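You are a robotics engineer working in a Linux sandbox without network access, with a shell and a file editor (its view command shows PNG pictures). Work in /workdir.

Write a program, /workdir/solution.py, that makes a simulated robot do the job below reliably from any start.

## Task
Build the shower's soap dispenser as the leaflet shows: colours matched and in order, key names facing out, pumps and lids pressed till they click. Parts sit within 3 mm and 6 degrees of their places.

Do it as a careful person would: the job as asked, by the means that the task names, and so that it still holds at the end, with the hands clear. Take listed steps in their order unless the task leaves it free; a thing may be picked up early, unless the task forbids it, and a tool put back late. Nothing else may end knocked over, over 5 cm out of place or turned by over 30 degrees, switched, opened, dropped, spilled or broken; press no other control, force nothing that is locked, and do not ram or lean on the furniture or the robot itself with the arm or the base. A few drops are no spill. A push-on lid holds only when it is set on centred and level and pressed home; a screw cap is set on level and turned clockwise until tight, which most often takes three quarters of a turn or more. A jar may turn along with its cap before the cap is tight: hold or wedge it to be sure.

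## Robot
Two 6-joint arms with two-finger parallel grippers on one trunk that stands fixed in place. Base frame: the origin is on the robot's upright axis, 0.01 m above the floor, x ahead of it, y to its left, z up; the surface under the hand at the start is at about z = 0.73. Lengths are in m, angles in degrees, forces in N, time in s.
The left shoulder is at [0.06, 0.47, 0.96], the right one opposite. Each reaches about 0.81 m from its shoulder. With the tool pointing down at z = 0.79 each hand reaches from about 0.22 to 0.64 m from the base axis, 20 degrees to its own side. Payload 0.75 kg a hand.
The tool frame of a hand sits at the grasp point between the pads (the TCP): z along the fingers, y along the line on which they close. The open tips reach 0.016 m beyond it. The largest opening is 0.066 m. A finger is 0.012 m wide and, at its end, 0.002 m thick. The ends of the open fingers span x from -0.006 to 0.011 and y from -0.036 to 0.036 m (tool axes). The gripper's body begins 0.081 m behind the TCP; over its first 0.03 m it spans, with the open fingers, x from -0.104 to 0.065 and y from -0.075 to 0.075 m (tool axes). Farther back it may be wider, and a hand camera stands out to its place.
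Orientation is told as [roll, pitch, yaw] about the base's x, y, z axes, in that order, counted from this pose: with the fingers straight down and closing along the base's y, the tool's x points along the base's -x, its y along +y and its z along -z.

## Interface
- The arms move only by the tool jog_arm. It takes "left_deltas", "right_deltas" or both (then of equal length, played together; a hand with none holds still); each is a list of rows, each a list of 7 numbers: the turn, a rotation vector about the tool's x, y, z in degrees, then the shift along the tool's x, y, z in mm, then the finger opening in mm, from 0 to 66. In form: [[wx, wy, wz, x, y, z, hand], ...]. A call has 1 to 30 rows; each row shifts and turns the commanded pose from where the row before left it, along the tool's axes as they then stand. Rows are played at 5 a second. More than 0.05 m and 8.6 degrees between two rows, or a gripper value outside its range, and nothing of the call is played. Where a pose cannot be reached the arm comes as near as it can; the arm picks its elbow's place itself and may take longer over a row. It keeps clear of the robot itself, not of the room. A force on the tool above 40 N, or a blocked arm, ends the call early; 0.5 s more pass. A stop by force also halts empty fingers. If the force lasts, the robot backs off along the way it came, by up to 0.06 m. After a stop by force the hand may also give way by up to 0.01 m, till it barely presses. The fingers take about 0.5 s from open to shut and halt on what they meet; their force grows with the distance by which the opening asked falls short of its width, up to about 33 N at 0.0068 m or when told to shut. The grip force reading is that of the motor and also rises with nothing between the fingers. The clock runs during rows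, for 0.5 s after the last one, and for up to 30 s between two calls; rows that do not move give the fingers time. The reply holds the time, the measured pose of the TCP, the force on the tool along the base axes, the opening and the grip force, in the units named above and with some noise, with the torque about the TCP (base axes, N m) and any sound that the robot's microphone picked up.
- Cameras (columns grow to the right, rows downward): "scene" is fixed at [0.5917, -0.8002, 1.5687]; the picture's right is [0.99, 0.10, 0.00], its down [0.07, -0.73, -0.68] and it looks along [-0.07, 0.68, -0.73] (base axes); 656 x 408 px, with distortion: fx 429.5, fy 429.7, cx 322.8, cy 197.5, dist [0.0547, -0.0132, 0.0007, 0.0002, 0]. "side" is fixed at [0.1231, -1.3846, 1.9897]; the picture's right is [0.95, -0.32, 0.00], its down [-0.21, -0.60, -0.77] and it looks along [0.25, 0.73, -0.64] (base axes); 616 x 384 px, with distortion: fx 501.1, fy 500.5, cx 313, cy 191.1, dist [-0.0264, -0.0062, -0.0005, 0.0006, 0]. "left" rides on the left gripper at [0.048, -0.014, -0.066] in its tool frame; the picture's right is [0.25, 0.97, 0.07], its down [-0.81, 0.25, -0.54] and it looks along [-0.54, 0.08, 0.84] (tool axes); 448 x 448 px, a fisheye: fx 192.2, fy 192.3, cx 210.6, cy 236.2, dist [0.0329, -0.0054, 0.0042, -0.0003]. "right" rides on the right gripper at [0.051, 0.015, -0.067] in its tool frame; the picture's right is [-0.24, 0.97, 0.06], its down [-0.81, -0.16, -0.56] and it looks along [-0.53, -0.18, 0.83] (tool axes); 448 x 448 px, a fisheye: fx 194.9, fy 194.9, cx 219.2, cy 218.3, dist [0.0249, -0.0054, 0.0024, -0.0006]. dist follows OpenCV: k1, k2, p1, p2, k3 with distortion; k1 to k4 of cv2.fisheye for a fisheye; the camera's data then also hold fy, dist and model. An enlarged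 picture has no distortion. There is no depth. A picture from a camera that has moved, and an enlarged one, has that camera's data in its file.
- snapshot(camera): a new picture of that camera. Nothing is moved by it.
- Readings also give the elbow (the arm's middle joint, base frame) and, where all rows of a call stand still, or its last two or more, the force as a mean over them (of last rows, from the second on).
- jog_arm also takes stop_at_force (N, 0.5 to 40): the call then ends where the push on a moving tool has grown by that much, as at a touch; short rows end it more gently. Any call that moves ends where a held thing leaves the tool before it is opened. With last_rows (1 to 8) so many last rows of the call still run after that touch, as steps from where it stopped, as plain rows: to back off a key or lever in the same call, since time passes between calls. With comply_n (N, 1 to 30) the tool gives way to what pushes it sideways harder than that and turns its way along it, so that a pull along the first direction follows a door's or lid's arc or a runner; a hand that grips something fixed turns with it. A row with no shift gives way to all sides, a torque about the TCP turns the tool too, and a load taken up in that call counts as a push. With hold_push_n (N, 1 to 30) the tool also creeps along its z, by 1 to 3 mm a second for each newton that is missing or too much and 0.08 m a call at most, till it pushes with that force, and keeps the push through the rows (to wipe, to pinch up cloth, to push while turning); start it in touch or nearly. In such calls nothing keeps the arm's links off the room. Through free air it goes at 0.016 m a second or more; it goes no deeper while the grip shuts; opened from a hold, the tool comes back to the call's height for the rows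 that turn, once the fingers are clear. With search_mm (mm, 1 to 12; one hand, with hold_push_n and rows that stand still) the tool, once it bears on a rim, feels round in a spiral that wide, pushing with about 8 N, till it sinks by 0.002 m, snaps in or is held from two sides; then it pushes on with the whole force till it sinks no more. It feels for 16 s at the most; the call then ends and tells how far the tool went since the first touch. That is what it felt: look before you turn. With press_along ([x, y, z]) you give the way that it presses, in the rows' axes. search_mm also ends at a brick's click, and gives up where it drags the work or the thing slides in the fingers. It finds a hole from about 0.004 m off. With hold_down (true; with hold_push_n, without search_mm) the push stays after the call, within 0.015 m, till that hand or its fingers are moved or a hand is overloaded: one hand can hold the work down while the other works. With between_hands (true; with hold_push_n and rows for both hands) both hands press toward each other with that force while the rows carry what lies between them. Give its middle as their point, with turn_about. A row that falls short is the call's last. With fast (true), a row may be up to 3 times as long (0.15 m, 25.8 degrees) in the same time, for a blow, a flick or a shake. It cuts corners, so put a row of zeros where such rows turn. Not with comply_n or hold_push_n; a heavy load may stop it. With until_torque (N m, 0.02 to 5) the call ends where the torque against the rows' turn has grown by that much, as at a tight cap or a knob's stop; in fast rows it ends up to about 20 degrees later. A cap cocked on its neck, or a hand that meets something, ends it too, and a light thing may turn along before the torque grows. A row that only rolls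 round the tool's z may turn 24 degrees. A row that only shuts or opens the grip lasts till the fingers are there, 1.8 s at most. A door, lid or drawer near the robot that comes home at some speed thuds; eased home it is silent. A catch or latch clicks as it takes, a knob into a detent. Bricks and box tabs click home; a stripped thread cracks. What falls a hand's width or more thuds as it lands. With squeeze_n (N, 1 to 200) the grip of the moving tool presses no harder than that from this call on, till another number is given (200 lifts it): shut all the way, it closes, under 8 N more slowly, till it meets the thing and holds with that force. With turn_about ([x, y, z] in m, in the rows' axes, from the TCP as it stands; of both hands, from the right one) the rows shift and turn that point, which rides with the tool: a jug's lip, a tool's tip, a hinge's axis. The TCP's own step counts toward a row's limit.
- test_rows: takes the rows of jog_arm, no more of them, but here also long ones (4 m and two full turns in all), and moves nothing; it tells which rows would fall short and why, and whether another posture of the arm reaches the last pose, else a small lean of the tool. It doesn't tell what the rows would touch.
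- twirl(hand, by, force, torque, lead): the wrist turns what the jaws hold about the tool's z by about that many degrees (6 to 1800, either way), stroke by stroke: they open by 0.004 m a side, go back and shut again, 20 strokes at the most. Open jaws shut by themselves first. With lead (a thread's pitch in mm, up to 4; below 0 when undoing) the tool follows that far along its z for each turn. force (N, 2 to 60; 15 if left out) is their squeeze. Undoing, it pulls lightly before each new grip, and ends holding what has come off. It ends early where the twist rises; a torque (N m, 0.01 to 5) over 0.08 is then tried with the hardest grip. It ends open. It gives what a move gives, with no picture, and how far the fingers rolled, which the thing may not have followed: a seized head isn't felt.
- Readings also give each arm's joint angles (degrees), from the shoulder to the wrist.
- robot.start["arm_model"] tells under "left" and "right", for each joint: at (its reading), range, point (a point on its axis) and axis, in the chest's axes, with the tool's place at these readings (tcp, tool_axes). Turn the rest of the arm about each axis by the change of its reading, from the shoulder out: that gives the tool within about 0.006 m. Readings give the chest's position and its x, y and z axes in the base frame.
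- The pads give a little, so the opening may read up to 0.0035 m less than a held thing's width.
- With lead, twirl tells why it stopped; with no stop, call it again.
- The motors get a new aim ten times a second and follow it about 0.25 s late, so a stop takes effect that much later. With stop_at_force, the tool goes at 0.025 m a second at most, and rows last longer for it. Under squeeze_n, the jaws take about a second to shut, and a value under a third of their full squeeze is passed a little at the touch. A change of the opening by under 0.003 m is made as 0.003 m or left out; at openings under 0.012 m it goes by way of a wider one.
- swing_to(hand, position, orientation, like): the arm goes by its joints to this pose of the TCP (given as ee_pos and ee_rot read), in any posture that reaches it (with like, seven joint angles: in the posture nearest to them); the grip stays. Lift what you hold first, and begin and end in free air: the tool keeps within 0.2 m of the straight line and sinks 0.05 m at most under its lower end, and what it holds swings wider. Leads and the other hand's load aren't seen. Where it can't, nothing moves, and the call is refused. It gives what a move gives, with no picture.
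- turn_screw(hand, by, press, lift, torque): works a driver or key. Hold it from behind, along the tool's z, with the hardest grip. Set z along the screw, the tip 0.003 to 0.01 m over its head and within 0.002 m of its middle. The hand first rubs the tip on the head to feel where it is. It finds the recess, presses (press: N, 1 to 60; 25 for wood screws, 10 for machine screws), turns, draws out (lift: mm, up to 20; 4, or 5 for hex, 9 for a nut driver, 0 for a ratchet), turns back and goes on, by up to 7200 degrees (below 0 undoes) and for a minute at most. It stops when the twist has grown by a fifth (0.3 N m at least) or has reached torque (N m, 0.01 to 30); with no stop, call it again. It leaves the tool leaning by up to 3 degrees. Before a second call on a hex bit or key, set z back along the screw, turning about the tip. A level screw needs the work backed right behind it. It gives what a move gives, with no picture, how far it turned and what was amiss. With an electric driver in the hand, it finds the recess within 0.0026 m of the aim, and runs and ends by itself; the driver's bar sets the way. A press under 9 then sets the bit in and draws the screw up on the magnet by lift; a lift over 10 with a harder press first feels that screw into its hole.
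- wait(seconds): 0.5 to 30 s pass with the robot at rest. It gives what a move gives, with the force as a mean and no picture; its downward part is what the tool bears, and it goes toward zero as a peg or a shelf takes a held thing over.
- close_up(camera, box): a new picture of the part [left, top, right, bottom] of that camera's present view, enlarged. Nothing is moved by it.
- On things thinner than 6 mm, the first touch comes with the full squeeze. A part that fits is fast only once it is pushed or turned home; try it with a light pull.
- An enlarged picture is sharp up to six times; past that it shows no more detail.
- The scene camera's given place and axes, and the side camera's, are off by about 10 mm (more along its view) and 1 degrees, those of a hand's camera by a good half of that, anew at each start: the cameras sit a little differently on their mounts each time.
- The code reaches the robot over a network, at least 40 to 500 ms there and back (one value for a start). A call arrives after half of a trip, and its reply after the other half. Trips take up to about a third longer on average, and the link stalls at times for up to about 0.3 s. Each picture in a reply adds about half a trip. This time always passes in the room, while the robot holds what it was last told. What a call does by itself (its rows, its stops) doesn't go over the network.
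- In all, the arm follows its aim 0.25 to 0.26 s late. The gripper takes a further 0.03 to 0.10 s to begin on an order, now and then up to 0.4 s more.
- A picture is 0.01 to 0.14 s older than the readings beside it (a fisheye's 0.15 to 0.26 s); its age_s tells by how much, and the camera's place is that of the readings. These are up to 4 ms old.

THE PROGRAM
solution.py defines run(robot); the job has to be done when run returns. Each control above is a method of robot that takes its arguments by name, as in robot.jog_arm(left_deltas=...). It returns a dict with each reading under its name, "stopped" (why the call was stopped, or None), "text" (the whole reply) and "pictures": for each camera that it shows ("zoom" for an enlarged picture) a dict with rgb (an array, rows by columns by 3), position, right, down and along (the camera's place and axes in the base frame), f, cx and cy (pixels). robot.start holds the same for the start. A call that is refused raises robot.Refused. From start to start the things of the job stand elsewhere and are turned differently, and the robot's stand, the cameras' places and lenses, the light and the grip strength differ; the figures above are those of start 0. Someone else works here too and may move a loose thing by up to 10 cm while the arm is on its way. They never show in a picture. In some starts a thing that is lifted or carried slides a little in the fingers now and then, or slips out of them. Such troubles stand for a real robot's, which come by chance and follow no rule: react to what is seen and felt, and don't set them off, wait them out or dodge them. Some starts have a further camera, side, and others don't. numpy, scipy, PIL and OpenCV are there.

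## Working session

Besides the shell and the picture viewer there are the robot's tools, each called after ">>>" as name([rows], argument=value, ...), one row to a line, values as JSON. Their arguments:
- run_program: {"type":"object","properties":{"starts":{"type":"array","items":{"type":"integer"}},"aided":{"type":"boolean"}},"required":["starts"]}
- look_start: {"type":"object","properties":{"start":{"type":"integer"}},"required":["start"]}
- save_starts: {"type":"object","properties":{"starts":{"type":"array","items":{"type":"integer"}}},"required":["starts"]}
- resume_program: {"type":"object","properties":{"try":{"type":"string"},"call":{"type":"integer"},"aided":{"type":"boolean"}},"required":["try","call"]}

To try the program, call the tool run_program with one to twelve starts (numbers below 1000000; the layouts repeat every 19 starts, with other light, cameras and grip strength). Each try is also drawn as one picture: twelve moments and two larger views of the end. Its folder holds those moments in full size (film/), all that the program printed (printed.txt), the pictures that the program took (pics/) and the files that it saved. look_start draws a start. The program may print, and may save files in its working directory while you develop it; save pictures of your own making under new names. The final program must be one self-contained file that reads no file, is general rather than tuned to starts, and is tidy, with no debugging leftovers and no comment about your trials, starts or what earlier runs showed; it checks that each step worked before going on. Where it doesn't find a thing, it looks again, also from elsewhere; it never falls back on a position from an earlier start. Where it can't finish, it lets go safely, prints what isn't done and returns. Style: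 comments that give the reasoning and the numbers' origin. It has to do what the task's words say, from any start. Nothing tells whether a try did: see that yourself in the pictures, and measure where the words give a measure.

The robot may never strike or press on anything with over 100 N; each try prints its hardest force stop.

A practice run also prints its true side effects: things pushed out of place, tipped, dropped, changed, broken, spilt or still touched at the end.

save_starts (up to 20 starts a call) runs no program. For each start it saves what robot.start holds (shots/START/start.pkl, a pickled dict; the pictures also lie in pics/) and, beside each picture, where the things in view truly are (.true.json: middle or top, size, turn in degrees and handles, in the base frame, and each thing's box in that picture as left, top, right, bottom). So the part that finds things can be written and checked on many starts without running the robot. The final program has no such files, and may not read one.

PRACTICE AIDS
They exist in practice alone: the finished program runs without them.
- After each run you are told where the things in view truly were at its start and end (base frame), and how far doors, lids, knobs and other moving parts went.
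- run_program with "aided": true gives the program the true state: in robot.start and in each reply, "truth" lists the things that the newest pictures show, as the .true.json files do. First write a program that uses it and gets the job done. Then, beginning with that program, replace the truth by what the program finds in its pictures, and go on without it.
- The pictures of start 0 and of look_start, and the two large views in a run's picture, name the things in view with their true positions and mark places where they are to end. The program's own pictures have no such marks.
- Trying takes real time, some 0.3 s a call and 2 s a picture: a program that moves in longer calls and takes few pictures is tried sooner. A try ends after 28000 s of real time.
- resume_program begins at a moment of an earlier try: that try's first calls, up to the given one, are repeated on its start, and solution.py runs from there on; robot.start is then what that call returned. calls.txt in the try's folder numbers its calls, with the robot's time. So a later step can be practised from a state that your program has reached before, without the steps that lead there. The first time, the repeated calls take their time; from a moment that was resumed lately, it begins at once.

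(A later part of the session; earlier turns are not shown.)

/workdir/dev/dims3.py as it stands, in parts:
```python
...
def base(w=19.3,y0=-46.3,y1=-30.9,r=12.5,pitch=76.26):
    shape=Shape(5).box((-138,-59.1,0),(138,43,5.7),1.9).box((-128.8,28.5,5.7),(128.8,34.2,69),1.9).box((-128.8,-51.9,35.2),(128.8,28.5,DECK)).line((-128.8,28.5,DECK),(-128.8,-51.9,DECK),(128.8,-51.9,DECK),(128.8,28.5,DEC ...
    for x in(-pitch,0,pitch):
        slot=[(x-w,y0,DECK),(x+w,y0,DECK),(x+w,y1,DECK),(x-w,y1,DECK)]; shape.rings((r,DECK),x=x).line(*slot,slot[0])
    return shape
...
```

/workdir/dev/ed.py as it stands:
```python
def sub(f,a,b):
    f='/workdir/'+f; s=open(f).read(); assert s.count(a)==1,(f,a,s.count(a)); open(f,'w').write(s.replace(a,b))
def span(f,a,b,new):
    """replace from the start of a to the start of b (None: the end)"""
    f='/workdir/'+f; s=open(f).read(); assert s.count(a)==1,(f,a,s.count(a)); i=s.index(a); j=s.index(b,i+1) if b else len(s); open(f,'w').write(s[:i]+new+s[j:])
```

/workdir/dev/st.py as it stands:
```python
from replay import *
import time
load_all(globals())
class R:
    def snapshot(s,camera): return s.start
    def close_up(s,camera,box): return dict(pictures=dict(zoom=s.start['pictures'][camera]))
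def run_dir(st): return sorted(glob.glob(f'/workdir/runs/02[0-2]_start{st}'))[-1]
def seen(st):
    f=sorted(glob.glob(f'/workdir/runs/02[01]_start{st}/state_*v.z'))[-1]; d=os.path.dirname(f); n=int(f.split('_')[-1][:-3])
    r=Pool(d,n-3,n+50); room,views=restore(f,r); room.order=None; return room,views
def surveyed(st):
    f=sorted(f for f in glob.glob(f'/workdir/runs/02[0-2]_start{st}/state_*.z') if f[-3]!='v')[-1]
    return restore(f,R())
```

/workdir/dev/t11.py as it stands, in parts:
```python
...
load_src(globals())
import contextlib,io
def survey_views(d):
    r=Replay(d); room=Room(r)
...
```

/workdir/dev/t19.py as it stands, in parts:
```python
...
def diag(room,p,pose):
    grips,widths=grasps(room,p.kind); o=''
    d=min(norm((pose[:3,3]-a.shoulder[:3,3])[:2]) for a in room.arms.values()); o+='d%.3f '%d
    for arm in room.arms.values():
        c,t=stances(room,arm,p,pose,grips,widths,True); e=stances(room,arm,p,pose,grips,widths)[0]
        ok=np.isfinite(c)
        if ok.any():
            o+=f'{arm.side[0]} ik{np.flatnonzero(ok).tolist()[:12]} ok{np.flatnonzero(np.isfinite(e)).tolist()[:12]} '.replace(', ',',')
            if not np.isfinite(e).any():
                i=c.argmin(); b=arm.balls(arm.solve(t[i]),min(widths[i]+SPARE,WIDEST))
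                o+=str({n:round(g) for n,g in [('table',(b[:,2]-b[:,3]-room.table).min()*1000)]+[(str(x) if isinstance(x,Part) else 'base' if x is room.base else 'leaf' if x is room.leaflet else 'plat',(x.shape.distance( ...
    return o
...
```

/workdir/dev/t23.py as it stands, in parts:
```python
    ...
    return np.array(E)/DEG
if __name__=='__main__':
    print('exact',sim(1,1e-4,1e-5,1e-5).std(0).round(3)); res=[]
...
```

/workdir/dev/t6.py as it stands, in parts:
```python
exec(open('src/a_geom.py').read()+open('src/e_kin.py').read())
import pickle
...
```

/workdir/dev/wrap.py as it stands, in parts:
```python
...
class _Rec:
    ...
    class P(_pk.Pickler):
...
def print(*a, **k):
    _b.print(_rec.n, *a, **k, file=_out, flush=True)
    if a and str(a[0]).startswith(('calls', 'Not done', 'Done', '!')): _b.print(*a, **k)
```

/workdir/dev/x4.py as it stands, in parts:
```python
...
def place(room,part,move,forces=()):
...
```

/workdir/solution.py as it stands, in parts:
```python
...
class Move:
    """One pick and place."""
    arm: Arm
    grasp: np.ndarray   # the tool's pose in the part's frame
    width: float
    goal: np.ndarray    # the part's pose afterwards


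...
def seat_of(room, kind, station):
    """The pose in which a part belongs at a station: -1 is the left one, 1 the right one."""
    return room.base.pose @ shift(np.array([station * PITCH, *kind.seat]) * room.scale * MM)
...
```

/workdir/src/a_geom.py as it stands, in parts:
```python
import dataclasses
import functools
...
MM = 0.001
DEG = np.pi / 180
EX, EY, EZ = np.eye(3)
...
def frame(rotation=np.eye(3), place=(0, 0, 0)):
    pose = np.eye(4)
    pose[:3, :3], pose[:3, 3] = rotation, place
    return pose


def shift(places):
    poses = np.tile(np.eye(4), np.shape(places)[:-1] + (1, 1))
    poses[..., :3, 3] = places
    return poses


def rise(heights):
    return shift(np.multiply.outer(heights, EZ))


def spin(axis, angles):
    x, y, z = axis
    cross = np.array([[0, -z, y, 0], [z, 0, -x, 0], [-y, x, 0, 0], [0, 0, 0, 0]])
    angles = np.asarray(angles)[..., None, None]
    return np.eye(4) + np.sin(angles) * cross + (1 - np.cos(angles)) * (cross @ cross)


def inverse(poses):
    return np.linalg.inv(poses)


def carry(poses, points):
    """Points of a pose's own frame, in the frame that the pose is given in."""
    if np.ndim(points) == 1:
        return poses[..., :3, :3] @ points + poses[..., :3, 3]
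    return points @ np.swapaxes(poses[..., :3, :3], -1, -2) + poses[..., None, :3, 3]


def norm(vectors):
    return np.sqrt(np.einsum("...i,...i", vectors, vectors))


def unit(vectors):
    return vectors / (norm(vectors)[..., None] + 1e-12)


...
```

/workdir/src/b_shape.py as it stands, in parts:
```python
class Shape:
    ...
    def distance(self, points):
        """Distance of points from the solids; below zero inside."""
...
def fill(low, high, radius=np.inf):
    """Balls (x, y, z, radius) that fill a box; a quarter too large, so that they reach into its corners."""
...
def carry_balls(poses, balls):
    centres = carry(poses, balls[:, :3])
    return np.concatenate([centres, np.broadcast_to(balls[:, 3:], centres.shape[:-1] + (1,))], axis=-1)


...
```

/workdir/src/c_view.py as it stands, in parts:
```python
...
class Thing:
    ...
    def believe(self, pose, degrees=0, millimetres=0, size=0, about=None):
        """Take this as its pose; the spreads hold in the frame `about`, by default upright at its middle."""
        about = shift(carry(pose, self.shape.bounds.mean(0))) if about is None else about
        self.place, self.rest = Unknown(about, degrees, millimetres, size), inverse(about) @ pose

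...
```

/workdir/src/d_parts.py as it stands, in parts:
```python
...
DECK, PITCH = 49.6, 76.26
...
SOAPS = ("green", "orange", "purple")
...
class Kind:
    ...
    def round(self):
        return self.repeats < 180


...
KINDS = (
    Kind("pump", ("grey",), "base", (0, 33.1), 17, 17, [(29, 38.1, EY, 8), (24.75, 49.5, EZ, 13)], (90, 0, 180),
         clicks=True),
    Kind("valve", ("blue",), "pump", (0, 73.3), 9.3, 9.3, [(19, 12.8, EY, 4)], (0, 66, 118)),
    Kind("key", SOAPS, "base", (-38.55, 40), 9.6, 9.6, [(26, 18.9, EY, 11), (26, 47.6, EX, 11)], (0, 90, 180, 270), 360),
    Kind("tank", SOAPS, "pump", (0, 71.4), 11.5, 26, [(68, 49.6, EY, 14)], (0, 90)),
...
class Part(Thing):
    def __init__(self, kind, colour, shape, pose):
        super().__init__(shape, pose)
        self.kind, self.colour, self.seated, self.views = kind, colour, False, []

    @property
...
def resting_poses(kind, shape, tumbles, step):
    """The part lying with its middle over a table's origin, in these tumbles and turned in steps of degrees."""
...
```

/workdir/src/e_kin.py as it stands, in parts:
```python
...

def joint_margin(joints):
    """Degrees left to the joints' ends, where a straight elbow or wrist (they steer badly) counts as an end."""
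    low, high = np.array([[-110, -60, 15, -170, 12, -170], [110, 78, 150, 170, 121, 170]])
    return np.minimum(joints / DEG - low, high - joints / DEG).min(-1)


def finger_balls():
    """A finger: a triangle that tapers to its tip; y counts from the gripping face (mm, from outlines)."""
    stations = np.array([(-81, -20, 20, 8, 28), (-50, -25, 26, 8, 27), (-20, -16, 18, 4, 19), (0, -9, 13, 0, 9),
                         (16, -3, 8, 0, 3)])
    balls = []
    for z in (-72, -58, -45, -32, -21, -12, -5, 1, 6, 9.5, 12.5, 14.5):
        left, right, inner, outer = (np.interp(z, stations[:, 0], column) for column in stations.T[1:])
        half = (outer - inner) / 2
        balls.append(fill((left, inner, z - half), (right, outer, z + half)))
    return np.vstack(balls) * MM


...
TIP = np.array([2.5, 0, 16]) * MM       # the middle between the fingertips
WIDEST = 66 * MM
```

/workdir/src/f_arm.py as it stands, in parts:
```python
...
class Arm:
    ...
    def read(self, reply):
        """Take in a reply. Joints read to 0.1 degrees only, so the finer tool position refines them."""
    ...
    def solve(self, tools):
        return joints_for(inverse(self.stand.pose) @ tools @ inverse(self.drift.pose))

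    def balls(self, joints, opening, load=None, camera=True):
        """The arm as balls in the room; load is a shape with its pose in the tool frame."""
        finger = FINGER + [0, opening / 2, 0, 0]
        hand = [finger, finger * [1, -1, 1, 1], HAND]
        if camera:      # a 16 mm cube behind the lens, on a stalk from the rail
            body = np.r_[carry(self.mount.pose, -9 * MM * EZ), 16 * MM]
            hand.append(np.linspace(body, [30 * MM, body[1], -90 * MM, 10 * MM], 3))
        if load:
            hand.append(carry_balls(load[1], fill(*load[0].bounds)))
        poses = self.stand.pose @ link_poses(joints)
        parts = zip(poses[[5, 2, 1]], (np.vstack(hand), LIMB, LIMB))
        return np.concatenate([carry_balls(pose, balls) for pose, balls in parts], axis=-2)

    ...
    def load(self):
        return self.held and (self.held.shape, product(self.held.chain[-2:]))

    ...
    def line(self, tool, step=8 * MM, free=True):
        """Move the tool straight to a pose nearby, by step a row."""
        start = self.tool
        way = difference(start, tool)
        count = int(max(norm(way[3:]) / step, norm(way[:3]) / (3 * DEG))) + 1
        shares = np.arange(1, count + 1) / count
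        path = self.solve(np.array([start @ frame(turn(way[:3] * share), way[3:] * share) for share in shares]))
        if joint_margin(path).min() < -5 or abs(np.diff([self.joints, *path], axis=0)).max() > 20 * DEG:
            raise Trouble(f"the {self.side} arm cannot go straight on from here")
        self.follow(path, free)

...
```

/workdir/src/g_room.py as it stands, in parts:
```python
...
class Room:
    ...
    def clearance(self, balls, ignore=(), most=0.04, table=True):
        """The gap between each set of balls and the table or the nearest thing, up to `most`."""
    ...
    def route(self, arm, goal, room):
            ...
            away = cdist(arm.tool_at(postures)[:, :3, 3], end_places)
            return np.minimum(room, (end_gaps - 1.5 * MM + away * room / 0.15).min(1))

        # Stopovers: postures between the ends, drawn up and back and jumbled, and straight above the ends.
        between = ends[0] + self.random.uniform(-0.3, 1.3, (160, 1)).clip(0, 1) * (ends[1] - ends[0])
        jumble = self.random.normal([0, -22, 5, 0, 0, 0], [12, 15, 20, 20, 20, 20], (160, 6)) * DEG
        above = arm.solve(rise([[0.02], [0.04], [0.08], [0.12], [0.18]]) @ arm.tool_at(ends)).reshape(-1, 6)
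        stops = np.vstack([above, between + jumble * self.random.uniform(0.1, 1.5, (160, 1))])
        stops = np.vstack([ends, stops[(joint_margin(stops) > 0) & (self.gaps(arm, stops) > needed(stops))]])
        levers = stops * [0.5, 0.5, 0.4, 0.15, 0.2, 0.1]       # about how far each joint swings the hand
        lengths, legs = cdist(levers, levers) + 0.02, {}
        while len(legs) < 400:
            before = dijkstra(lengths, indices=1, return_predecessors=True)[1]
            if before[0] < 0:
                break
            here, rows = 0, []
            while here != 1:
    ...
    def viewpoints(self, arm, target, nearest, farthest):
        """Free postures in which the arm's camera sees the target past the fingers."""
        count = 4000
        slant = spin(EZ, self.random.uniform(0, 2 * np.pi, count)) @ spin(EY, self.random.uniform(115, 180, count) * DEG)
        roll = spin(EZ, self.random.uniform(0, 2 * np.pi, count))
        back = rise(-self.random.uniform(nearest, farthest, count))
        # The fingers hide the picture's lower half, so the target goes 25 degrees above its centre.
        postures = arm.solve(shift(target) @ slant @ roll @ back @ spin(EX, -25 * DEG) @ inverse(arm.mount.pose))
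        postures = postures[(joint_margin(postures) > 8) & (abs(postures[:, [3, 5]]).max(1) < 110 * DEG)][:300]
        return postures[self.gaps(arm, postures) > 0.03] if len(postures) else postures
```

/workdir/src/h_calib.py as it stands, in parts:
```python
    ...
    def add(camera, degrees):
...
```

>>> run_program(starts=[15,17], aided=true)

```text
start 15: the program ran to its end; ended at 347 s after 132 calls; force stops 0; side effects: none; picture: runs/022_start15/film.png
truly, at the start (base frame, m): check valve middle [0.274, -0.142, 0.762], turned -172.0 degrees; green push key middle [0.606, 0.531, 0.769], turned -71.0 degrees; green soap tank middle [0.583, 0.655, 0.795], turned 113.0 degrees; filling strainer middle [0.628, 0.151, 0.768], turned -109.0 degrees; check valve middle [0.649, 0.387, 0.762], turned -89.0 degrees; orange push key middle [0.462, -0.019, 0.769], turned -126.0 degrees; orange soap tank middle [0.624, 0.282, 0.795], turned -33.0 degrees; filling strainer middle [0.37, -0.006, 0.768], turned 177.0 degrees; check valve middle [0.57, 0.237, 0.762], turned 156.0 degrees; purple push key middle [0.557, -0.103, 0.769], turned 70.0 degrees; purple soap tank middle [0.392, 0.71, 0.795], turned 161.0 degrees; filling strainer middle [0.44, 0.558, 0.768], turned 31.0 degrees; lock bar middle [0.321, 0.265, 0.756], turned 88.0 degrees; soap pump middle [0.308, 0.073, 0.769], turned -125.0 degrees; green tank lid middle [0.621, 0.055, 0.764], turned -69.0 degrees; soap pump middle [0.531, -0.163, 0.769], turned 172.0 degrees
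truly, at the end (base frame, m): check valve middle [0.274, -0.142, 0.762], turned -172.0 degrees; green push key middle [0.606, 0.531, 0.769], turned -71.0 degrees; green soap tank middle [0.583, 0.655, 0.795], turned 113.0 degrees; filling strainer middle [0.628, 0.151, 0.768], turned -109.0 degrees; check valve middle [0.649, 0.387, 0.762], turned -89.0 degrees; orange push key middle [0.462, -0.019, 0.769], turned -126.0 degrees; orange soap tank middle [0.624, 0.282, 0.795], turned -33.0 degrees; filling strainer middle [0.37, -0.006, 0.768], turned 177.0 degrees; check valve middle [0.57, 0.237, 0.762], turned 156.0 degrees; purple push key middle [0.557, -0.103, 0.769], turned 70.0 degrees; purple soap tank middle [0.392, 0.71, 0.795], turned 161.0 degrees; filling strainer middle [0.44, 0.558, 0.768], turned 31.0 degrees; lock bar middle [0.321, 0.265, 0.756], turned 88.0 degrees; soap pump middle [0.308, 0.073, 0.769], turned -125.0 degrees; green tank lid middle [0.621, 0.055, 0.764], turned -69.0 degrees; soap pump middle [0.531, -0.163, 0.769], turned 172.0 degrees
! first pass 19
! scale 0.994 found 19 ['green', 'orange', 'purple'] [ 3.3 -6.4 -2.8] [2.8 1.  0.2] [('orange push key', 'orange key', array([ 1., -6., -4.]), 179)]
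calls 132 wall 316 in calls 211 cpu 105 clock 256 MB 276

start 17: the program ran to its end; ended at 344 s after 130 calls; force stops 0; side effects: none; picture: runs/022_start17/film.png
truly, at the start (base frame, m): check valve middle [0.362, -0.072, 0.758], turned -78.0 degrees; green push key middle [0.536, 0.225, 0.764], turned -176.0 degrees; green soap tank middle [0.46, 0.453, 0.79], turned -8.0 degrees; filling strainer middle [0.669, 0.365, 0.763], turned 92.0 degrees; check valve middle [0.253, -0.324, 0.758], turned -20.0 degrees; orange push key middle [0.385, -0.244, 0.764], turned 9.0 degrees; orange soap tank middle [0.313, 0.437, 0.79], turned 21.0 degrees; filling strainer middle [0.413, -0.088, 0.763], turned 60.0 degrees; check valve middle [0.493, 0.308, 0.758], turned -23.0 degrees; purple push key middle [0.347, -0.165, 0.764], turned -84.0 degrees; purple soap tank middle [0.622, 0.497, 0.79], turned -60.0 degrees; filling strainer middle [0.591, 0.352, 0.763], turned -89.0 degrees; lock bar middle [0.287, 0.04, 0.752], turned -93.0 degrees; soap pump middle [0.423, 0.606, 0.764], turned 28.0 degrees; green tank lid middle [0.462, -0.142, 0.76], turned -174.0 degrees; soap pump middle [0.513, 0.079, 0.764], turned -84.0 degrees
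truly, at the end (base frame, m): check valve middle [0.362, -0.072, 0.758], turned -78.0 degrees; green push key middle [0.536, 0.225, 0.764], turned -176.0 degrees; green soap tank middle [0.46, 0.453, 0.79], turned -8.0 degrees; filling strainer middle [0.669, 0.365, 0.763], turned 92.0 degrees; check valve middle [0.253, -0.324, 0.758], turned -20.0 degrees; orange push key middle [0.385, -0.244, 0.764], turned 9.0 degrees; orange soap tank middle [0.313, 0.437, 0.79], turned 21.0 degrees; filling strainer middle [0.413, -0.088, 0.763], turned 60.0 degrees; check valve middle [0.493, 0.308, 0.758], turned -23.0 degrees; purple push key middle [0.347, -0.165, 0.764], turned -84.0 degrees; purple soap tank middle [0.622, 0.497, 0.79], turned -60.0 degrees; filling strainer middle [0.591, 0.352, 0.763], turned -89.0 degrees; lock bar middle [0.287, 0.04, 0.752], turned -93.0 degrees; soap pump middle [0.423, 0.606, 0.764], turned 28.0 degrees; green tank lid middle [0.462, -0.142, 0.76], turned -174.0 degrees; soap pump middle [0.513, 0.079, 0.764], turned -84.0 degrees
! first pass 19
! scale 0.971 found 19 ['green', 'orange', 'purple'] [ 0.2 -1.3 -3.3] [0.2 0.3 0.2] [('purple push key', 'purple key', array([ 1., -1., -3.]), 180)]
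calls 130 wall 326 in calls 208 cpu 119 clock 244 MB 282
```

```bash
cd /workdir && grep -B1 pale runs/022_start15/out.txt runs/022_start17/out.txt -h | cut -c1-130; grep -h "identify.*\[([0-9.]*, 'key'" runs/022_start1[57]/out.txt | cut -c1-100;  grep -h pale runs/02[012]*/out.txt | awk '{print $NF}' | sort -n | uniq -c | tr -s ' \n' ' '
```

```text
100 identify green 0.99 [0.618 0.529 0.747] ['scene', 'left'] [(0.87, 'key', 107), (0.57, 'key', 115)]
100    pale green key scene 1 0.56 0.44
100    pale green key left 1 0.67 0.52
--
112 identify purple 0.99 [ 0.562 -0.108  0.747] ['scene', 'right'] [(0.78, 'key', 70), (0.78, 'key', 69), (0.77, 'key', 69), (0.66
112    pale purple key scene 1 0.33 0.0
112    pale purple key right 1 0.36 0.0
--
98 identify green 0.96 [0.535 0.22  0.743] ['left', 'side'] [(0.76, 'key', 3), (0.74, 'key', 2), (0.73, 'key', 2), (0.73, 'key', -
98    pale green key left 1 0.28 0.49
98    pale green key side -1 0.8 0.0
--
104 identify orange 0.99 [ 0.388 -0.24   0.743] ['side', 'left'] [(0.88, 'key', 9), (0.87, 'key', 10), (0.87, 'key', 9), (0.87, 'k
104    pale orange key side -1 0.67 0.47
104    pale orange key left 1 0.83 0.0
100 identify green 0.99 [0.618 0.529 0.747] ['scene', 'left'] [(0.87, 'key', 107), (0.57, 'key', 115
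106 identify orange 0.97 [ 0.469 -0.023  0.747] ['scene', 'right'] [(0.9, 'key', 53), (0.83, 'key', 
112 identify purple 0.99 [ 0.562 -0.108  0.747] ['scene', 'right'] [(0.78, 'key', 70), (0.78, 'key',
98 identify green 0.96 [0.535 0.22  0.743] ['left', 'side'] [(0.76, 'key', 3), (0.74, 'key', 2), (0.
104 identify orange 0.99 [ 0.388 -0.24   0.743] ['side', 'left'] [(0.88, 'key', 9), (0.87, 'key', 10
110 identify purple 0.99 [ 0.349 -0.162  0.743] ['side', 'left'] [(0.84, 'key', 96), (0.84, 'key', 9
 53 0.0 1 0.22 1 0.31 1 0.34 1 0.35 1 0.36 2 0.38 4 0.39 3 0.4 1 0.41 2 0.42 1 0.43 2 0.44 4 0.45 1 0.46 2 0.47 1 0.48 4 0.49 4 0.5 1 0.51 4 0.52 2 0.53 2 0.54 3 0.55 1 0.56 1 0.58 1 0.61 
```

```bash
cd /workdir && cat > src/j_plan.py <<'EOF'


# ---------------------------------------------------------------- choosing grips and stopovers

SPARE = 10 * MM         # the fingers open this much wider than the part
HOVER = 45 * MM         # the hand comes down and leaves straight over this height
TRIP, HOPELESS = 2, 30  # costs: of one more pick and place, and of what cannot be done


@dataclasses.dataclass
class Move:
    """One pick and place."""
    arm: Arm
    grasp: np.ndarray   # the tool's pose in the part's frame
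    width: float
    goal: np.ndarray    # the part's pose afterwards
    cost: float         # of this move and of those that have to follow


def seat_of(room, kind, station):
    """The pose in which a part belongs at a station: -1 is the left one, 1 the right one."""
    return room.base.pose @ shift(np.array([station * PITCH, *kind.seat]) * room.scale * MM)


def lifted(tools, heights):
    """The tool raised along the steepest line that keeps the same things between its fingers."""
    closing = tools[..., :3, 1]
    return shift(np.multiply.outer(heights, unit(EZ - closing * closing[..., 2:]))) @ tools


@contextlib.contextmanager
def supposing(part, pose):
    """Think of a part as lying elsewhere."""
    kept = part.holder, part.place, part.rest
    part.holder = None
    part.believe(pose)
    yield
    part.holder, part.place, part.rest = kept


class Planner:
    """Rates the ways to grip one part and to bring it somewhere."""

    def __init__(self, room, part):
        self.room, self.part, self.arms = room, part, list(room.arms.values())
        grasps, widths = [], []
        for height, width, axis, bite in part.kind.holds:
            approach = EX if axis[2] else -EZ
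            for sign in (1,) if part.kind.round and not axis[2] else (1, -1):
                upright = frame(np.column_stack([np.cross(sign * axis, approach), sign * axis, approach]))
                tilts = spin(EY, np.arange(0, 1 if axis[2] else 360, 10) * DEG)
                grasps.extend(rise(height * room.scale * MM) @ upright @ tilts @ shift(bite * MM * EZ - TIP))
                widths += [width * room.scale * MM] * len(tilts)
        if part.holder:     # the grip as it really is comes last
            grasps.append(inverse(part.holder.load[1]))
            widths.append(part.holder.width + PADS)
        self.grasps, self.widths = np.array(grasps), np.array(widths)

    def stances(self, arm, pose, rough=False, ignore=()):
        """For each grasp of the part at a pose, the cost of the best way to stand the arm, and that tool pose.

        A rough answer leaves out what the hand would meet, and so is never too high.
        """
        room = self.room
        tools = pose @ spin(EZ, np.arange(0, 360, self.part.kind.repeats) * DEG) @ self.grasps[:, None]
        costs = np.full(tools.shape[:2], np.inf)
        # The fingers have to close nearly level to come down on both sides of the part.
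        able = (abs(tools[..., 2, 1]) < 0.4) & (tools[..., 2, 2] < 3 * (tools[..., 2, 3] - room.table) - 0.2)
        joints = arm.solve(lifted(tools[able], [0, HOVER]))
        margin = joint_margin(joints).min(0)
        # Best are joints far from their ends, a wrist that is little twisted and a hand that points down.
        awkward = (1 - margin / 20).clip(0) ** 2 + 0.1 * norm(joints[0][:, [3, 5]]) ** 2 + 1 + tools[able][:, 2, 2]
        costs[able] = np.where(margin > 0, awkward + 3 * abs(tools[able][:, 2, 1]), np.inf)
        for width in () if rough else set(self.widths):
            able = np.isfinite(costs) & (self.widths == width)[:, None]
            joints = arm.solve(lifted(tools[able], [0, HOVER / 2, HOVER]))
            balls = np.hstack(arm.balls(joints, min(width + SPARE, WIDEST)))
            # The fingertips are steered by sight; the bulky rest of the hand is known less well.
            fine = (balls[:1, :, 3] < 5 * MM).any(0)
            tips, rest = (room.clearance(balls[:, chosen], [self.part, *ignore], 0.012) for chosen in (fine, ~fine))
            tight = 2 * (1 - tips / (4 * MM)).clip(0) ** 2 + 3 * (1 - rest / (12 * MM)) ** 2
            costs[able] += np.where(np.minimum(tips, rest - MM) > 0, tight, np.inf)
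        best = np.arange(len(costs)), costs.argmin(1)
        return costs[best].clip(0, HOPELESS), tools[best]

    def costs(self, pose, **options):
        """The cost of each grasp at a pose, for one arm and then for the other."""
        return np.concatenate([self.stances(arm, pose, **options)[0] for arm in self.arms])

    def stopovers(self, count):
        """Poses in which the part could be set down on free spots of the table, and how cramped each is."""
        room, part = self.room, self.part
        spots = room.random.uniform((-0.5, -0.14, 0), (0.5, 0.15, 0), (8 * count, 3))
        spots = carry(room.base.pose, spots[(abs(spots[:, 0]) > 0.25) | (spots[:, 1] < 0)])     # not behind the base
        reaches = cdist(spots[:, :2], [arm.shoulder[:2, 3] for arm in self.arms])
        free = room.clearance(np.pad(spots + 15 * MM * EZ, ((0, 0), (0, 1)))[:, None], [part], 0.15, table=False)
        chosen = np.flatnonzero((free > max(part.radius + 0.01, 0.04)) & (abs(reaches - 0.45) < 0.17).any(1))[:count]
        usual = min(abs(part.pose[2, 2] - np.cos(np.array([0, part.kind.tumbles[0]]) * DEG))) < 0.2
        tumbles = [0, part.kind.tumbles[0]] if usual else part.kind.tumbles
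        rests = resting_poses(part.kind, part.shape, tumbles, 360)[np.arange(len(chosen)) % len(tumbles)]
        poses = shift(spots[chosen]) @ spin(EZ, room.random.uniform(0, 2 * np.pi, len(chosen))) @ rests
        return poses, 3 * (1 - free[chosen] / 0.1).clip(0) ** 2

    def plan(self, goal, aside=False):
        """The first move of the easiest way to a pose, by stopovers if need be or asked for; None if there is none."""
        part, count = self.part, len(self.grasps)
        poses, tolls, exact = [part.pose, goal], [0, 0], {0, 1}
        costs = [self.costs(pose) for pose in poses]
        if part.holder:
            costs[0] = np.where(np.arange(2 * count) == count * (self.arms.index(part.holder) + 1) - 1, 0, HOPELESS)
        if aside or min(costs[0] + costs[1]) > min(costs[0]) + min(costs[1]) + TRIP:
            for pose, toll in zip(*self.stopovers(100 if part.kind.round and not part.turnable else 300)):
                poses, tolls, costs = poses + [pose], tolls + [toll], costs + [self.costs(pose, rough=True)]
        costs = np.array(costs)
        links = np.array([(row + costs).min(1) for row in costs])
        if aside:
            links[1, 0] = HOPELESS
        while True:
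            totals, after = dijkstra(links + tolls + TRIP, indices=1, return_predecessors=True)
            if totals[0] > HOPELESS:
                return None
            way = [after[0]]
            while way[-1] != 1:
                way.append(after[way[-1]])
            if exact.issuperset(way):
                side, grip = divmod((costs[0] + costs[way[0]]).argmin(), count)
                print("plan", part, round(totals[0], 1), "moves", len(way), self.arms[side].side, "grip", grip, costs[[0, way[0]], side * count + grip].round(1))  #DEV
                grasp = inverse(part.pose) @ self.stances(self.arms[side], part.pose)[1][grip]
                return Move(self.arms[side], grasp, self.widths[grip], poses[way[0]], totals[0])
            for node in set(way) - exact:
                costs[node] = self.costs(poses[node])
                links[node] = links[:, node] = (costs[node] + costs).min(1)
                exact.add(node)


def effort(room, part, ignore=()):
    """The cost of the easiest grasp of a part where it lies."""
    return Planner(room, part).costs(part.pose, ignore=ignore).min()


def next_pair(room, kind, stations):
    """The part and the station to do next: of the easiest way to share out the parts, the hardest piece."""
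    parts = [part for part in room.loose if part.kind is kind]
    planner = Planner(room, parts[0])
    picks = [planner.costs(part.pose) for part in parts]
    seats = {station: planner.costs(seat_of(room, kind, station), ignore=parts) for station in stations}

    def costs(order):
        return [min(min(pick + seats[station]), min(pick) + min(seats[station]) + TRIP)
                + 1000 * (part.colour in SOAPS and part.colour != room.order[station + 1])
                for part, pick, station in zip(parts, picks, order)]

    order = min(itertools.permutations(stations), key=lambda order: sum(costs(order)))
    return max(zip(parts, order), key=lambda pair: min(seats[pair[1]]))


def in_the_way(room, part, seat):
    """A loose part that has to be moved first: it hinders the grasp of this one, or would be shut in by it."""
    others = [other for other in room.loose if other is not part]
    plain = effort(room, part)
    near = sorted((other for other in others if norm(other.middle - part.middle) < 0.2), key=lambda other: effort(room, other))
    if plain > effort(room, part, near) + TRIP + 1:
        for other in near:
            if effort(room, part, set(near) - {other}) > effort(room, part, near) + 1:
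                return other
    for other in others:
        if norm(other.middle - seat[:3, 3]) < 0.35:
            before = effort(room, other, others)
            with supposing(part, seat):
                if effort(room, other, others) > before + TRIP + 0.5:
                    return other
    return None
EOF
cat > /tmp/e.py <<'EOF'
exec(open('/workdir/dev/ed.py').read())
sub('src/a_geom.py','import dataclasses','import contextlib\nimport dataclasses')
sub('src/e_kin.py','WIDEST = 66 * MM','WIDEST = 66 * MM\nPADS = 1.6 * MM                         # a grip reads this much under the width of what it holds')
EOF
python3 /tmp/e.py; cat > dev/t32.py <<'EOF'
# whole-job plan on the surveyed layouts
from st import *
import st as S
def sim(room,o):
    S.print=lambda *a: o.append(f'{a[1].kind.name[:2]}{a[5][0].upper()}{a[7]}:{a[8][0]:.0f}+{a[8][1]:.0f}'+('>' if a[4]>1 else ''))
    def own(p): return seat_of(room,p.kind,room.order.index(p.colour)-1 if p.colour in SOAPS else 0)
    for k in KINDS:
        stations=[0] if k.name=='bar' else [-1,0,1]; n=0
        while stations:
            p,s=next_pair(room,k,stations); seat=seat_of(room,k,s); n+=1
            q=in_the_way(room,p,seat) if n<8 else None
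            if q:
                o.append('ASIDE'); m=Planner(room,q).plan(own(q),True)
                if m: q.believe(m.goal); continue
                o.append('NONE:'+str(q))
            for _ in range(5):
                m=Planner(room,p).plan(seat)
                if not m: o.append('NONE:%s(%.0f,%.0f,%.0f)'%(p,effort(room,p),effort(room,p,room.loose),Planner(room,p).costs(seat).min())); break
                if m.goal is seat: break
                p.believe(m.goal)
            p.believe(seat); p.seated=True; stations.remove(s)
if __name__=='__main__':
    for st in map(int,sys.argv[1:]):
        room=surveyed(st); o=[]; t=time.process_time(); sim(room,o); P(st,'%.0fs'%(time.process_time()-t),*o,flush=True)
EOF
seq 0 18 | xargs -P2 -n10 python3 dev/t32.py
```

```text
0 25s NONE:grey pump(30,30,1) puR36:0+0> puR31:0+2 puL31:0+2 vaL4:1+1 vaR34:0+1 vaR32:1+1 NONE:green key(30,30,0) keR142:0+0 keR142:0+0 ASIDE NONE:grey bar taL31:1+1 taL31:1+1 taL33:1+1 stR32:1+0 NONE:grey strainer(30,30,0) stL34:0+0 liL31:2+1 liL33:1+1 liL34:0+0 NONE:grey bar(30,30,0)
10 30s puL36:1+0> puL5:1+2 puL5:1+2 puR4:1+0> puL35:0+0 vaL34:1+0 vaL1:0+0 vaL35:0+0 keL33:1+0> keL142:0+0 keL73:1+1 keL142:0+0 taL35:0+0 taL0:0+0 taL0:0+0 stL1:0+0 stL34:0+0 stL35:0+0 liL0:0+0 liR31:1+1 liR0:0+0> liL35:0+0 baL1:0+0
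11 28s puL5:1+2 puL31:0+2 puL5:2+1 vaL34:0+0 vaL33:1+0 vaL0:0+0 keL142:1+0 keL140:1+1 keL108:0+0 taL34:0+0 taL35:0+0 taL0:0+0 stR35:0+0> stL0:0+0 stL0:0+0 stL0:0+0 liL1:0+0 liL34:0+0 liR34:0+0> liL0:0+0 baL35:0+0
1 33s puL6:1+3 puR25:0+0> puL5:0+2 puL5:2+2 vaL34:0+0 vaL1:0+0 vaL35:0+0 keL74:0+1 keL108:0+0 keL73:0+1 taL1:0+0 taL0:0+0 taL35:0+0 stL0:0+0 stL0:0+0 stL0:0+0 liL35:0+0 liL0:0+0 liL33:1+1 baL1:0+0
12 33s puL6:2+3 puL30:0+2 puL30:1+2 vaL33:0+0 vaL33:1+0 vaR35:0+0> vaL34:0+0 keL142:1+0 keL108:0+0 keL142:0+1 taL35:0+0 taL35:0+0 taL0:0+0 stL0:0+0 stL33:0+0 stL35:0+0 liL33:1+1 liL35:0+0 liL0:0+0 baL0:0+0
2 35s puL10:1+0> puL31:0+1 puL37:0+0> puL31:0+1 puR6:1+2 vaR34:0+0 vaR32:1+1 vaR34:0+0 keR73:0+0> keL139:1+1 keR142:0+0 keR105:0+1> keR74:0+1 taL34:0+0 taL35:0+0 taL0:0+0 stR34:0+0 stL35:0+0 stL4:2+1 liL33:1+0 liL1:0+1 liR32:1+3 NONE:grey bar(30,30,0)
13 27s puL37:1+0> puL30:0+2 puL31:1+1 NONE:grey pump(30,30,0) vaL33:0+0 vaR34:0+0> vaL34:0+0 vaL0:0+0 keL3:1+0> keL142:0+0 keR72:0+0> keL143:0+0 keL73:0+1 taL35:0+0 taL0:0+0 taL0:0+0 stR35:0+0> stL35:0+0 stL34:0+0 stL35:0+0 liL33:1+1 liL33:0+1 liL35:1+0 baL0:0+0
3 33s puL30:1+3 puL6:1+2 puR37:0+0> puL4:1+1 vaL34:0+0 vaL1:0+0 vaR35:0+0> vaL35:0+0 keR33:0+0> keL142:1+0 keR33:1+0> keL73:0+0 keL109:0+0 taL0:0+0 taL0:0+0 taL0:0+0 stL0:0+0 stL1:0+0 stL0:0+0 liL33:0+1 liL4:0+1 liL33:0+0 baL0:0+0
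14 30s puR29:3+4 puL29:2+2 puL36:0+1> puL31:0+1 vaL34:0+0 vaR35:0+0> vaL1:0+0 vaL35:0+0 keL142:0+0 keL109:0+0> keL142:0+0 keL109:0+0 taL35:0+0 taL35:0+0 taL0:0+0 stR32:1+1 stL33:0+0 stR31:1+1 liL34:0+0 liL33:0+1 liR34:0+0> liL35:0+0 baL40:2+1
4 24s puL6:1+2 puR36:0+0> puL6:0+2 puR31:0+1> puL35:0+0 vaL34:0+0 vaR0:0+0> vaL33:0+1 vaL35:0+0 keR104:2+1> keL141:1+1 keL69:1+0> keL142:0+0 keR141:1+0> keL108:0+1 taL32:1+0 taL0:0+0 taL35:0+0 stR32:0+0 stR35:0+0> stL35:0+0 stL32:1+1 liL34:1+0 liR0:0+0> liL33:1+1 liL0:0+0 baL1:0+1
5 22s puR30:1+2 puL30:1+2 puL31:0+2 vaR33:0+0 vaR1:0+0 vaL33:0+0 keL141:0+0 keR72:0+1 keR75:0+1 taL33:1+1 taL31:1+1 taR33:1+0 stL34:0+0 stR33:0+0 stR31:3+1 liR34:1+0 liR35:0+0 liL35:0+0> liR33:0+1 baR34:0+0
15 35s puR30:0+1> puL33:0+1 puL5:1+1 puR36:0+0> puL5:1+2 vaL33:0+0 vaL34:0+0 vaL35:0+0 keL142:0+0 keL106:0+1 keR38:1+0> keL141:0+1 taL35:0+0 taL0:0+0 taL34:0+0 stL0:0+0 ASIDE liL32:4+1> stL33:0+0 stL35:0+0 liL35:0+0 liL0:0+0 liL1:0+0 baL1:0+0
6 24s puL36:0+0> puL30:0+3 puR30:2+2 puR29:0+3 vaR3:0+1 vaL4:0+1 vaL33:1+1 keR75:0+1 keR143:0+0 keR142:0+0 taL34:0+0 taL32:1+3 taR32:1+1 stL33:0+0 stR33:1+0 stR35:0+0 liR32:1+1 liR34:0+0 liL0:0+0> liR33:0+0 baR33:1+0
16 22s NONE:grey pump(30,30,1) puR30:0+3 puR31:1+2 vaL33:1+0 vaR3:0+1 vaR33:0+0 keL142:1+0 keL109:1+0 keL34:1+0> keL142:0+0 taL31:1+1 taL6:2+1 taL35:0+0 stR34:0+0 stL35:0+0 stR32:1+0 liL33:1+0 liL35:0+0 liR0:0+0> liL35:0+0 baL2:0+1
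7 31s puR36:0+0> puL5:1+2 puL31:0+2 puL13:1+0> puL31:0+2 vaR0:0+0> vaL35:0+0 vaL1:0+0 vaL0:0+0 keL142:0+0 keL110:1+1 keR143:0+0> keL73:0+1 taL0:0+0 taL33:0+0 taL0:0+0 stL1:0+0 stR34:0+0> stL35:0+0 stL0:0+0 liL33:1+1 liL33:0+1 liL0:0+0 baL1:0+0
17 26s NONE:grey pump(30,30,1) puL31:2+1 puR31:0+2 vaL34:0+0 vaL1:0+0 vaR33:1+0 keR74:0+1 keL75:0+1 keR108:0+0> keL143:0+1 taL34:0+0 taL0:0+0 taL0:0+0 stR34:0+0 stL34:0+0 stL0:0+0 liL33:0+1 liR32:1+1 liR0:0+0> liL34:0+0 baL35:0+0
8 18s puR30:1+2 puR25:0+0> puR31:0+2 NONE:grey pump(30,30,1) vaL33:0+1 vaR3:0+1 vaR33:0+0 keR108:0+0> keR141:0+1 keR72:0+0> keL141:0+0 keL141:1+0> keR142:1+0 taL31:1+1 NONE:green tank(30,30,1) taL6:1+2 stR32:0+0 stL3:0+1 stR33:0+0 liL32:1+1 liL33:0+1 liL32:1+1> liR34:0+0 NONE:grey bar(0,0,2)
18 28s puR25:0+0> puL29:0+3 puR37:0+1> puL31:1+2 NONE:grey pump(30,30,0) vaL33:1+0 vaL1:0+0 vaL32:1+1 NONE:purple key(30,30,0) keR143:0+0> keL73:0+1 keL72:0+1 taL35:0+0 taL35:0+0 taL0:0+0 stR32:0+1 stL32:1+1 stL34:0+0 liL35:0+0 liL34:0+0 liL1:0+0 baL0:0+0
9 22s puR31:0+1 puR31:0+1 NONE:grey pump(30,30,0) vaR2:0+1 vaL33:1+0 vaR34:0+0 keR73:0+1 keR142:0+0 keL142:1+0 taL33:0+1 taR33:1+0 NONE:purple tank(0,0,0) stL33:0+0 stR33:0+0 stR35:0+0 liL34:0+1 liL32:1+1 liR35:0+0 baR33:1+0
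```

```bash
cd /workdir && cat > dev/t33.py <<'EOF'
from st import *
import st as S
S.print=lambda *a:0
def hits(room,p,b):
    nm=lambda x: str(x) if isinstance(x,Part) else 'base' if x is room.base else 'leaf' if x is room.leaflet else 'plat' if x is room.platform else 'fence'
    return {n:round(g) for n,g in [('table',(b[:,2]-b[:,3]-room.table).min()*1000)]+[(nm(x),(x.shape.distance(carry(inverse(x.pose),b[:,:3]))-b[:,3]).min()*1000) for x in room.things+[room.fence] if x is not p] if g<1.5}
def diag(room,p):
    pl=Planner(room,p); arm=min(room.arms.values(),key=lambda a:norm(p.middle-a.shoulder[:3,3])); d=p.middle-arm.shoulder[:3,3]
    ax=p.pose[:3,2] if p.kind.name=='pump' else p.pose[:3,0]
    o='d%.3f rel yaw %.0f base %s '%(norm(d[:2]),(np.arctan2(ax[1],ax[0])-np.arctan2(d[1],d[0]))/DEG%180,carry(inverse(room.base.pose),p.middle)[:2].round(3))
    for arm in room.arms.values():
        c,t=pl.stances(arm,p.pose,True); ok=c<30
        if ok.any():
            i=c.argmin(); o+=f'{arm.side[0]} ik{np.flatnonzero(ok).tolist()[:12]} '.replace(', ',',')+str(hits(room,p,arm.balls(arm.solve(t[i]),min(pl.widths[i]+SPARE,WIDEST))))
    return o
if __name__=='__main__':
  for st in map(int,sys.argv[1:]):
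    room=surveyed(st)
    for p in room.parts:
        e=effort(room,p,room.loose)
        if e>2.6: P(st,p,round(e,1),diag(room,p))
EOF
seq 0 18 | xargs -P2 -n10 python3 dev/t33.py
```

```text
13 grey pump 30.0 d0.671 rel yaw 128 base [0.164 0.115] l ik[11,12,13,14,15,21,22,23,24,25,36,37] {'base': -4}
16 grey pump 30.0 d0.638 rel yaw 122 base [-0.017  0.073] l ik[3,4,5,6,7,8,9,27,28,29,30,31] {'base': -18}
17 grey pump 30.0 d0.600 rel yaw 136 base [0.005 0.063] l ik[1,2,3,4,5,6,7,8,9,10,26,27] {'base': -11}
18 grey pump 30.0 d0.713 rel yaw 144 base [0.113 0.14 ] l ik[3,4,5,31,32,33] {'table': 1, 'base': -15, 'purple key': 1}
18 purple key 30.0 d0.646 rel yaw 180 base [0.015 0.12 ] l ik[32,33,34] {'base': -12, 'purple tank': -12}
0 grey pump 30.0 d0.693 rel yaw 128 base [0.163 0.106] r ik[23] {'table': 0, 'base': -23}
0 grey strainer 30.0 d0.728 rel yaw 146 base [0.087 0.12 ] r ik[5,6,7,29,30,31] {'base': -32}
0 grey bar 3.1 d0.546 rel yaw 64 base [ 0.065 -0.09 ] l ik[4,5,6,7,29,30,31,32,40,41,42,43] {'base': -1}r ik[0,1,2,3,4,5,6,7,29,30,31,32] {'base': -2}
0 green key 30.0 d0.719 rel yaw 127 base [0.256 0.15 ] 
2 grey bar 30.0 d0.552 rel yaw 155 base [ 0.049 -0.091] l ik[0,1,2,3,4,5,6,7,28,29,30,31] {'base': 0}r ik[0,1,2,3,4,5,6,7,8,28,29,30] {'base': -1}
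8 grey pump 30.0 d0.732 rel yaw 128 base [0.059 0.142] 
8 green tank 30.0 d0.763 rel yaw 36 base [-0.043  0.133] 
9 grey pump 30.0 d0.704 rel yaw 160 base [-0.068  0.089] l ik[13,14,15,16,20,21,22,23] {'base': -21}
```

```bash
cd /workdir && cat > /tmp/e.py <<'EOF'
exec(open('/workdir/dev/ed.py').read())
span('src/e_kin.py','def joint_margin','def finger_balls','')
sub('src/f_arm.py','''    def balls(self, joints''','''    def margin(self, joints):
        """Degrees left to the joints' ends, where a straight elbow or wrist (they steer badly) counts as an end."""
        low, high = np.array([[-110, -60, 12, -170, 10, -170], [110, 80.7, 150, 170, 123, 170]])
        readings = (joints - self.offsets) / DEG
        return np.minimum(readings - low, high - readings).min(-1)

    def balls(self, joints''')
sub('src/f_arm.py','joint_margin(path)','self.margin(path)')
sub('src/g_room.py','joint_margin(stops)','arm.margin(stops)')
sub('src/g_room.py','joint_margin(postures)','arm.margin(postures)')
span('src/j_plan.py','class Planner:','    def plan(self','''def grasps_of(kind, scale):
    """Tool poses in a part's frame, from all round each hold's axis, with the widths and bites of their holds."""
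    grasps, sizes = [], []
    for height, width, axis, bite in kind.holds:
        approach = EX if axis[2] else -EZ
        for sign in (1,) if kind.round and not axis[2] else (1, -1):
            upright = frame(np.column_stack([np.cross(sign * axis, approach), sign * axis, approach]))
            tilts = spin(EY, np.arange(0, 1 if axis[2] else 360, 10) * DEG)
            grasps.extend(rise(height * scale * MM) @ upright @ tilts @ shift(bite * MM * EZ - TIP))
            sizes += [(width * scale * MM, bite * MM)] * len(tilts)
    return np.array(grasps), *np.transpose(sizes)


class Planner:
    """Rates the ways to grip one part and to bring it somewhere."""

    def __init__(self, room, part, ignore=()):
        self.room, self.part, self.ignore, self.arms = room, part, [part, *ignore], list(room.arms.values())
        self.turns = spin(EZ, np.arange(0, 360, part.kind.repeats) * DEG)
        self.grasps, self.widths, self.bites = grasps_of(part.kind, room.scale)
        self.flaws = np.zeros(len(self.grasps))
        if part.holder:     # the grip as it really is comes last
            self.add([inverse(part.holder.load[1])], part.holder.width + PADS, part.flaw)

    def add(self, grasps, widths, flaws):
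        self.grasps, self.widths = np.concatenate([self.grasps, grasps]), np.r_[self.widths, widths]
        self.flaws = np.r_[self.flaws, flaws]

    def rate(self, arm, tools, widths, rough=False):
        """The cost of gripping in each of these tool poses. A rough one leaves out what the hand would meet."""
        room, costs = self.room, np.full(len(tools), np.inf)
        # The fingers have to close nearly level to come down on both sides of the part.
        able = (abs(tools[:, 2, 1]) < 0.4) & (tools[:, 2, 2] < 3 * (tools[:, 2, 3] - room.table) - 0.2)
        joints = arm.solve(lifted(tools[able], [0, HOVER / 2, HOVER]))
        margin = arm.margin(joints).min(0)
        # Best are joints far from their ends, a wrist that is little twisted and a hand that points down.
        awkward = (1 - margin / 25).clip(0) ** 2 + 0.1 * norm(joints[0][:, [3, 5]]) ** 2 + 1 + tools[able, 2, 2]
        costs[able] = np.where(margin > 0, awkward + 3 * abs(tools[able, 2, 1]), np.inf)
        for width in () if rough else set(widths[able][margin > 0]):
            balls = np.hstack(arm.balls(joints[:, (margin > 0) & (widths[able] == width)], min(width + SPARE, WIDEST)))
            # The fingertips are steered by sight; the bulky rest of the hand is known less well.
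            fine = balls[0, :, 3] < 5 * MM
            tips, rest = (room.clearance(balls[:, chosen], self.ignore, 0.012) for chosen in (fine, ~fine))
            tight = 2 * (1 - tips / (4 * MM)).clip(0) ** 2 + 3 * (1 - rest / (12 * MM)) ** 2
            costs[np.isfinite(costs) & (widths == width)] += np.where(np.minimum(tips, rest + MM) > 0, tight, np.inf)
        return costs.clip(0, HOPELESS)

    def stances(self, arm, pose, rough=False):
        """For each grasp of the part at a pose, the cost of the best way to stand the arm, and that tool pose."""
        tools = pose @ self.turns @ self.grasps[:, None]
        costs = self.rate(arm, tools.reshape(-1, 4, 4), self.widths.repeat(len(self.turns)), rough)
        best = np.arange(len(tools)), costs.reshape(len(tools), -1).argmin(1)
        return costs.reshape(len(tools), -1)[best], tools[best]

    def costs(self, pose, rough=False):
        """The cost of each grasp at a pose, for one arm and then for the other."""
        return np.concatenate([self.stances(arm, pose, rough)[0] for arm in self.arms])

    def improvise(self, count=20000):
        """Add grasps that are askew, off the middle or with the very tips; they only serve to carry a part off."""
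        part, random = self.part, self.room.random
        plain = random.integers(len(self.bites), size=count)
        skew, lean, slide, back = random.uniform([-1, -1, -1, 0], 1, (count, 4)).T
        size, bites = np.ptp(part.shape.bounds, axis=0), self.bites[plain]
        grips = self.turns[random.integers(len(self.turns), size=count)] @ self.grasps[plain] @ shift(TIP) @ rise(-bites)
        grips = grips @ spin(EX, lean * 10 * DEG) @ spin(EY, random.uniform(-5, 5, count) * DEG)
        grips[:, :3, :3] = (spin(part.pose[2, :3], skew * 30 * DEG) @ grips)[:, :3, :3]
        grips[:, size.argmax(), 3] += slide * (size.max() - np.median(size)) / 4
        grasps = grips @ rise(bites - back * (1.6 * bites - 4.5 * MM)) @ shift(-TIP)
        flaws = 0.5 + part.turnable * skew ** 2 + lean ** 2 + slide ** 2 / 2 + back ** 2
        # Askew, the part needs more room between the pads, which are about 15 mm wide there.
        widths = self.widths[plain] + np.round(part.turnable * abs(skew) * 3 + abs(lean)) * 3 * MM
        costs = flaws + np.min([self.rate(arm, part.pose @ grasps, widths) for arm in self.arms], axis=0)
        best = costs.argsort()[:8]
        self.add(grasps[best], widths[best], flaws[best])

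    def picks(self):
        """The cost of each grasp of the part where it is now."""
        if self.part.holder:
            costs = np.full((2, len(self.grasps)), float(HOPELESS))
            costs[self.arms.index(self.part.holder), -1] = 0
            return costs.ravel()
        costs = self.costs(self.part.pose)
        if costs.min() > 3:
            self.improvise()
            costs = self.costs(self.part.pose)
        return costs + np.tile(self.flaws, 2)

    def stopovers(self, count):
        """Poses in which the part could be set down on free spots of the table, and how cramped each is."""
        room, part = self.room, self.part
        usual = min(abs(part.pose[2, 2] - np.cos(np.array([0, part.kind.tumbles[0]]) * DEG))) < 0.2
        rests = resting_poses(part.kind, part.shape, [0, part.kind.tumbles[0]] if usual else part.kind.tumbles, 360)
        x, y, yaw = room.random.uniform((-0.5, -0.17, 0), (0.5, 0.17, 2 * np.pi), (10 * count, 3)).T
        poses = shift(np.c_[x, y, 0 * x]) @ spin(EZ, yaw) @ rests[room.random.integers(len(rests), size=len(x))]
        poses = room.base.pose @ poses[carry(poses, part.shape.bounds)[..., 1].min(1) > -0.18]      # off the edge
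        reaches = cdist(poses[:, :2, 3], [arm.shoulder[:2, 3] for arm in self.arms])
        free = room.clearance(carry_balls(poses, fill(*part.shape.bounds)), [part], 0.07, table=False)
        # Half of them as near to both arms as can be, for handing a part across.
        able = np.flatnonzero((free > 0.015) & (reaches.min(1) < 0.65))
        chosen = np.r_[able[:count // 2], able[reaches[able].max(1).argsort()[:count // 2]]]
        return poses[chosen], 1.5 * (1 - free[chosen] / 0.07) ** 2

''')
span('src/j_plan.py','        part, count = self.part, len(self.grasps)','        costs = np.array(costs)','''        part, poses, tolls, exact = self.part, [self.part.pose, goal], [0, 0], {0, 1}
        costs = [self.picks(), self.costs(goal) + HOPELESS * np.tile(self.flaws > 0, 2)]
        if aside or min(costs[0] + costs[1]) > min(costs[0]) + min(costs[1]) + TRIP:
            for pose, toll in zip(*self.stopovers(300 if part.turnable else 100)):
                x, y, _ = carry(inverse(self.room.base.pose), pose[:3, 3])
                if not (aside and (abs(x) < 0.25 and y > 0 or norm(pose[:3, 3] - part.middle) < 0.1)):
                    poses, tolls, costs = poses + [pose], tolls + [toll], costs + [self.costs(pose, rough=True)]
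        count = len(self.grasps)
''')
sub('src/j_plan.py','return Planner(room, part).costs(part.pose, ignore=ignore).min()','return Planner(room, part, ignore).picks().min()')
sub('src/j_plan.py','''    planner = Planner(room, parts[0])
''','''    planner = Planner(room, parts[0], parts)
''')
sub('src/j_plan.py',', ignore=parts) for station',') for station')
sub('src/d_parts.py','''self.kind, self.colour, self.seated, self.views = kind, colour, False, []''','''self.kind, self.colour, self.seated, self.views = kind, colour, False, []
        self.flaw = 0.0     # above zero while it is held in a makeshift grip''')
EOF
python3 /tmp/e.py; seq 0 18 | xargs -P2 -n10 python3 dev/t33.py
```

```text
13 grey pump 2.9 d0.671 rel yaw 128 base [0.164 0.115] l ik[10,11,12,13,14,15,21,22,23,24,25,36] {'base': -4}
16 grey pump 30.0 d0.638 rel yaw 122 base [-0.017  0.073] l ik[2,3,4,5,6,7,8,9,26,27,28,29] {'base': -18}r ik[13,14,21,22] {'table': -5, 'base': -20, 'grey strainer': -5}
17 grey pump 3.0 d0.600 rel yaw 136 base [0.005 0.063] l ik[1,2,3,4,5,6,7,8,9,10,26,27] {'base': -11}r ik[13,14,22,23] {'table': 1, 'base': -16}
18 grey pump 2.9 d0.713 rel yaw 144 base [0.113 0.14 ] l ik[3,4,5,6,30,31,32,33] {'table': -6, 'base': -12, 'purple tank': -21}
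0 grey strainer 30.0 d0.728 rel yaw 146 base [0.087 0.12 ] r ik[5,6,7,29,30,31] {'base': -32}
8 grey pump 30.0 d0.732 rel yaw 128 base [0.059 0.142] 
8 green tank 4.1 d0.763 rel yaw 36 base [-0.043  0.133] 
9 grey pump 30.0 d0.704 rel yaw 160 base [-0.068  0.089] l ik[12,13,14,15,16,20,21,22,23] {'base': -18}
```

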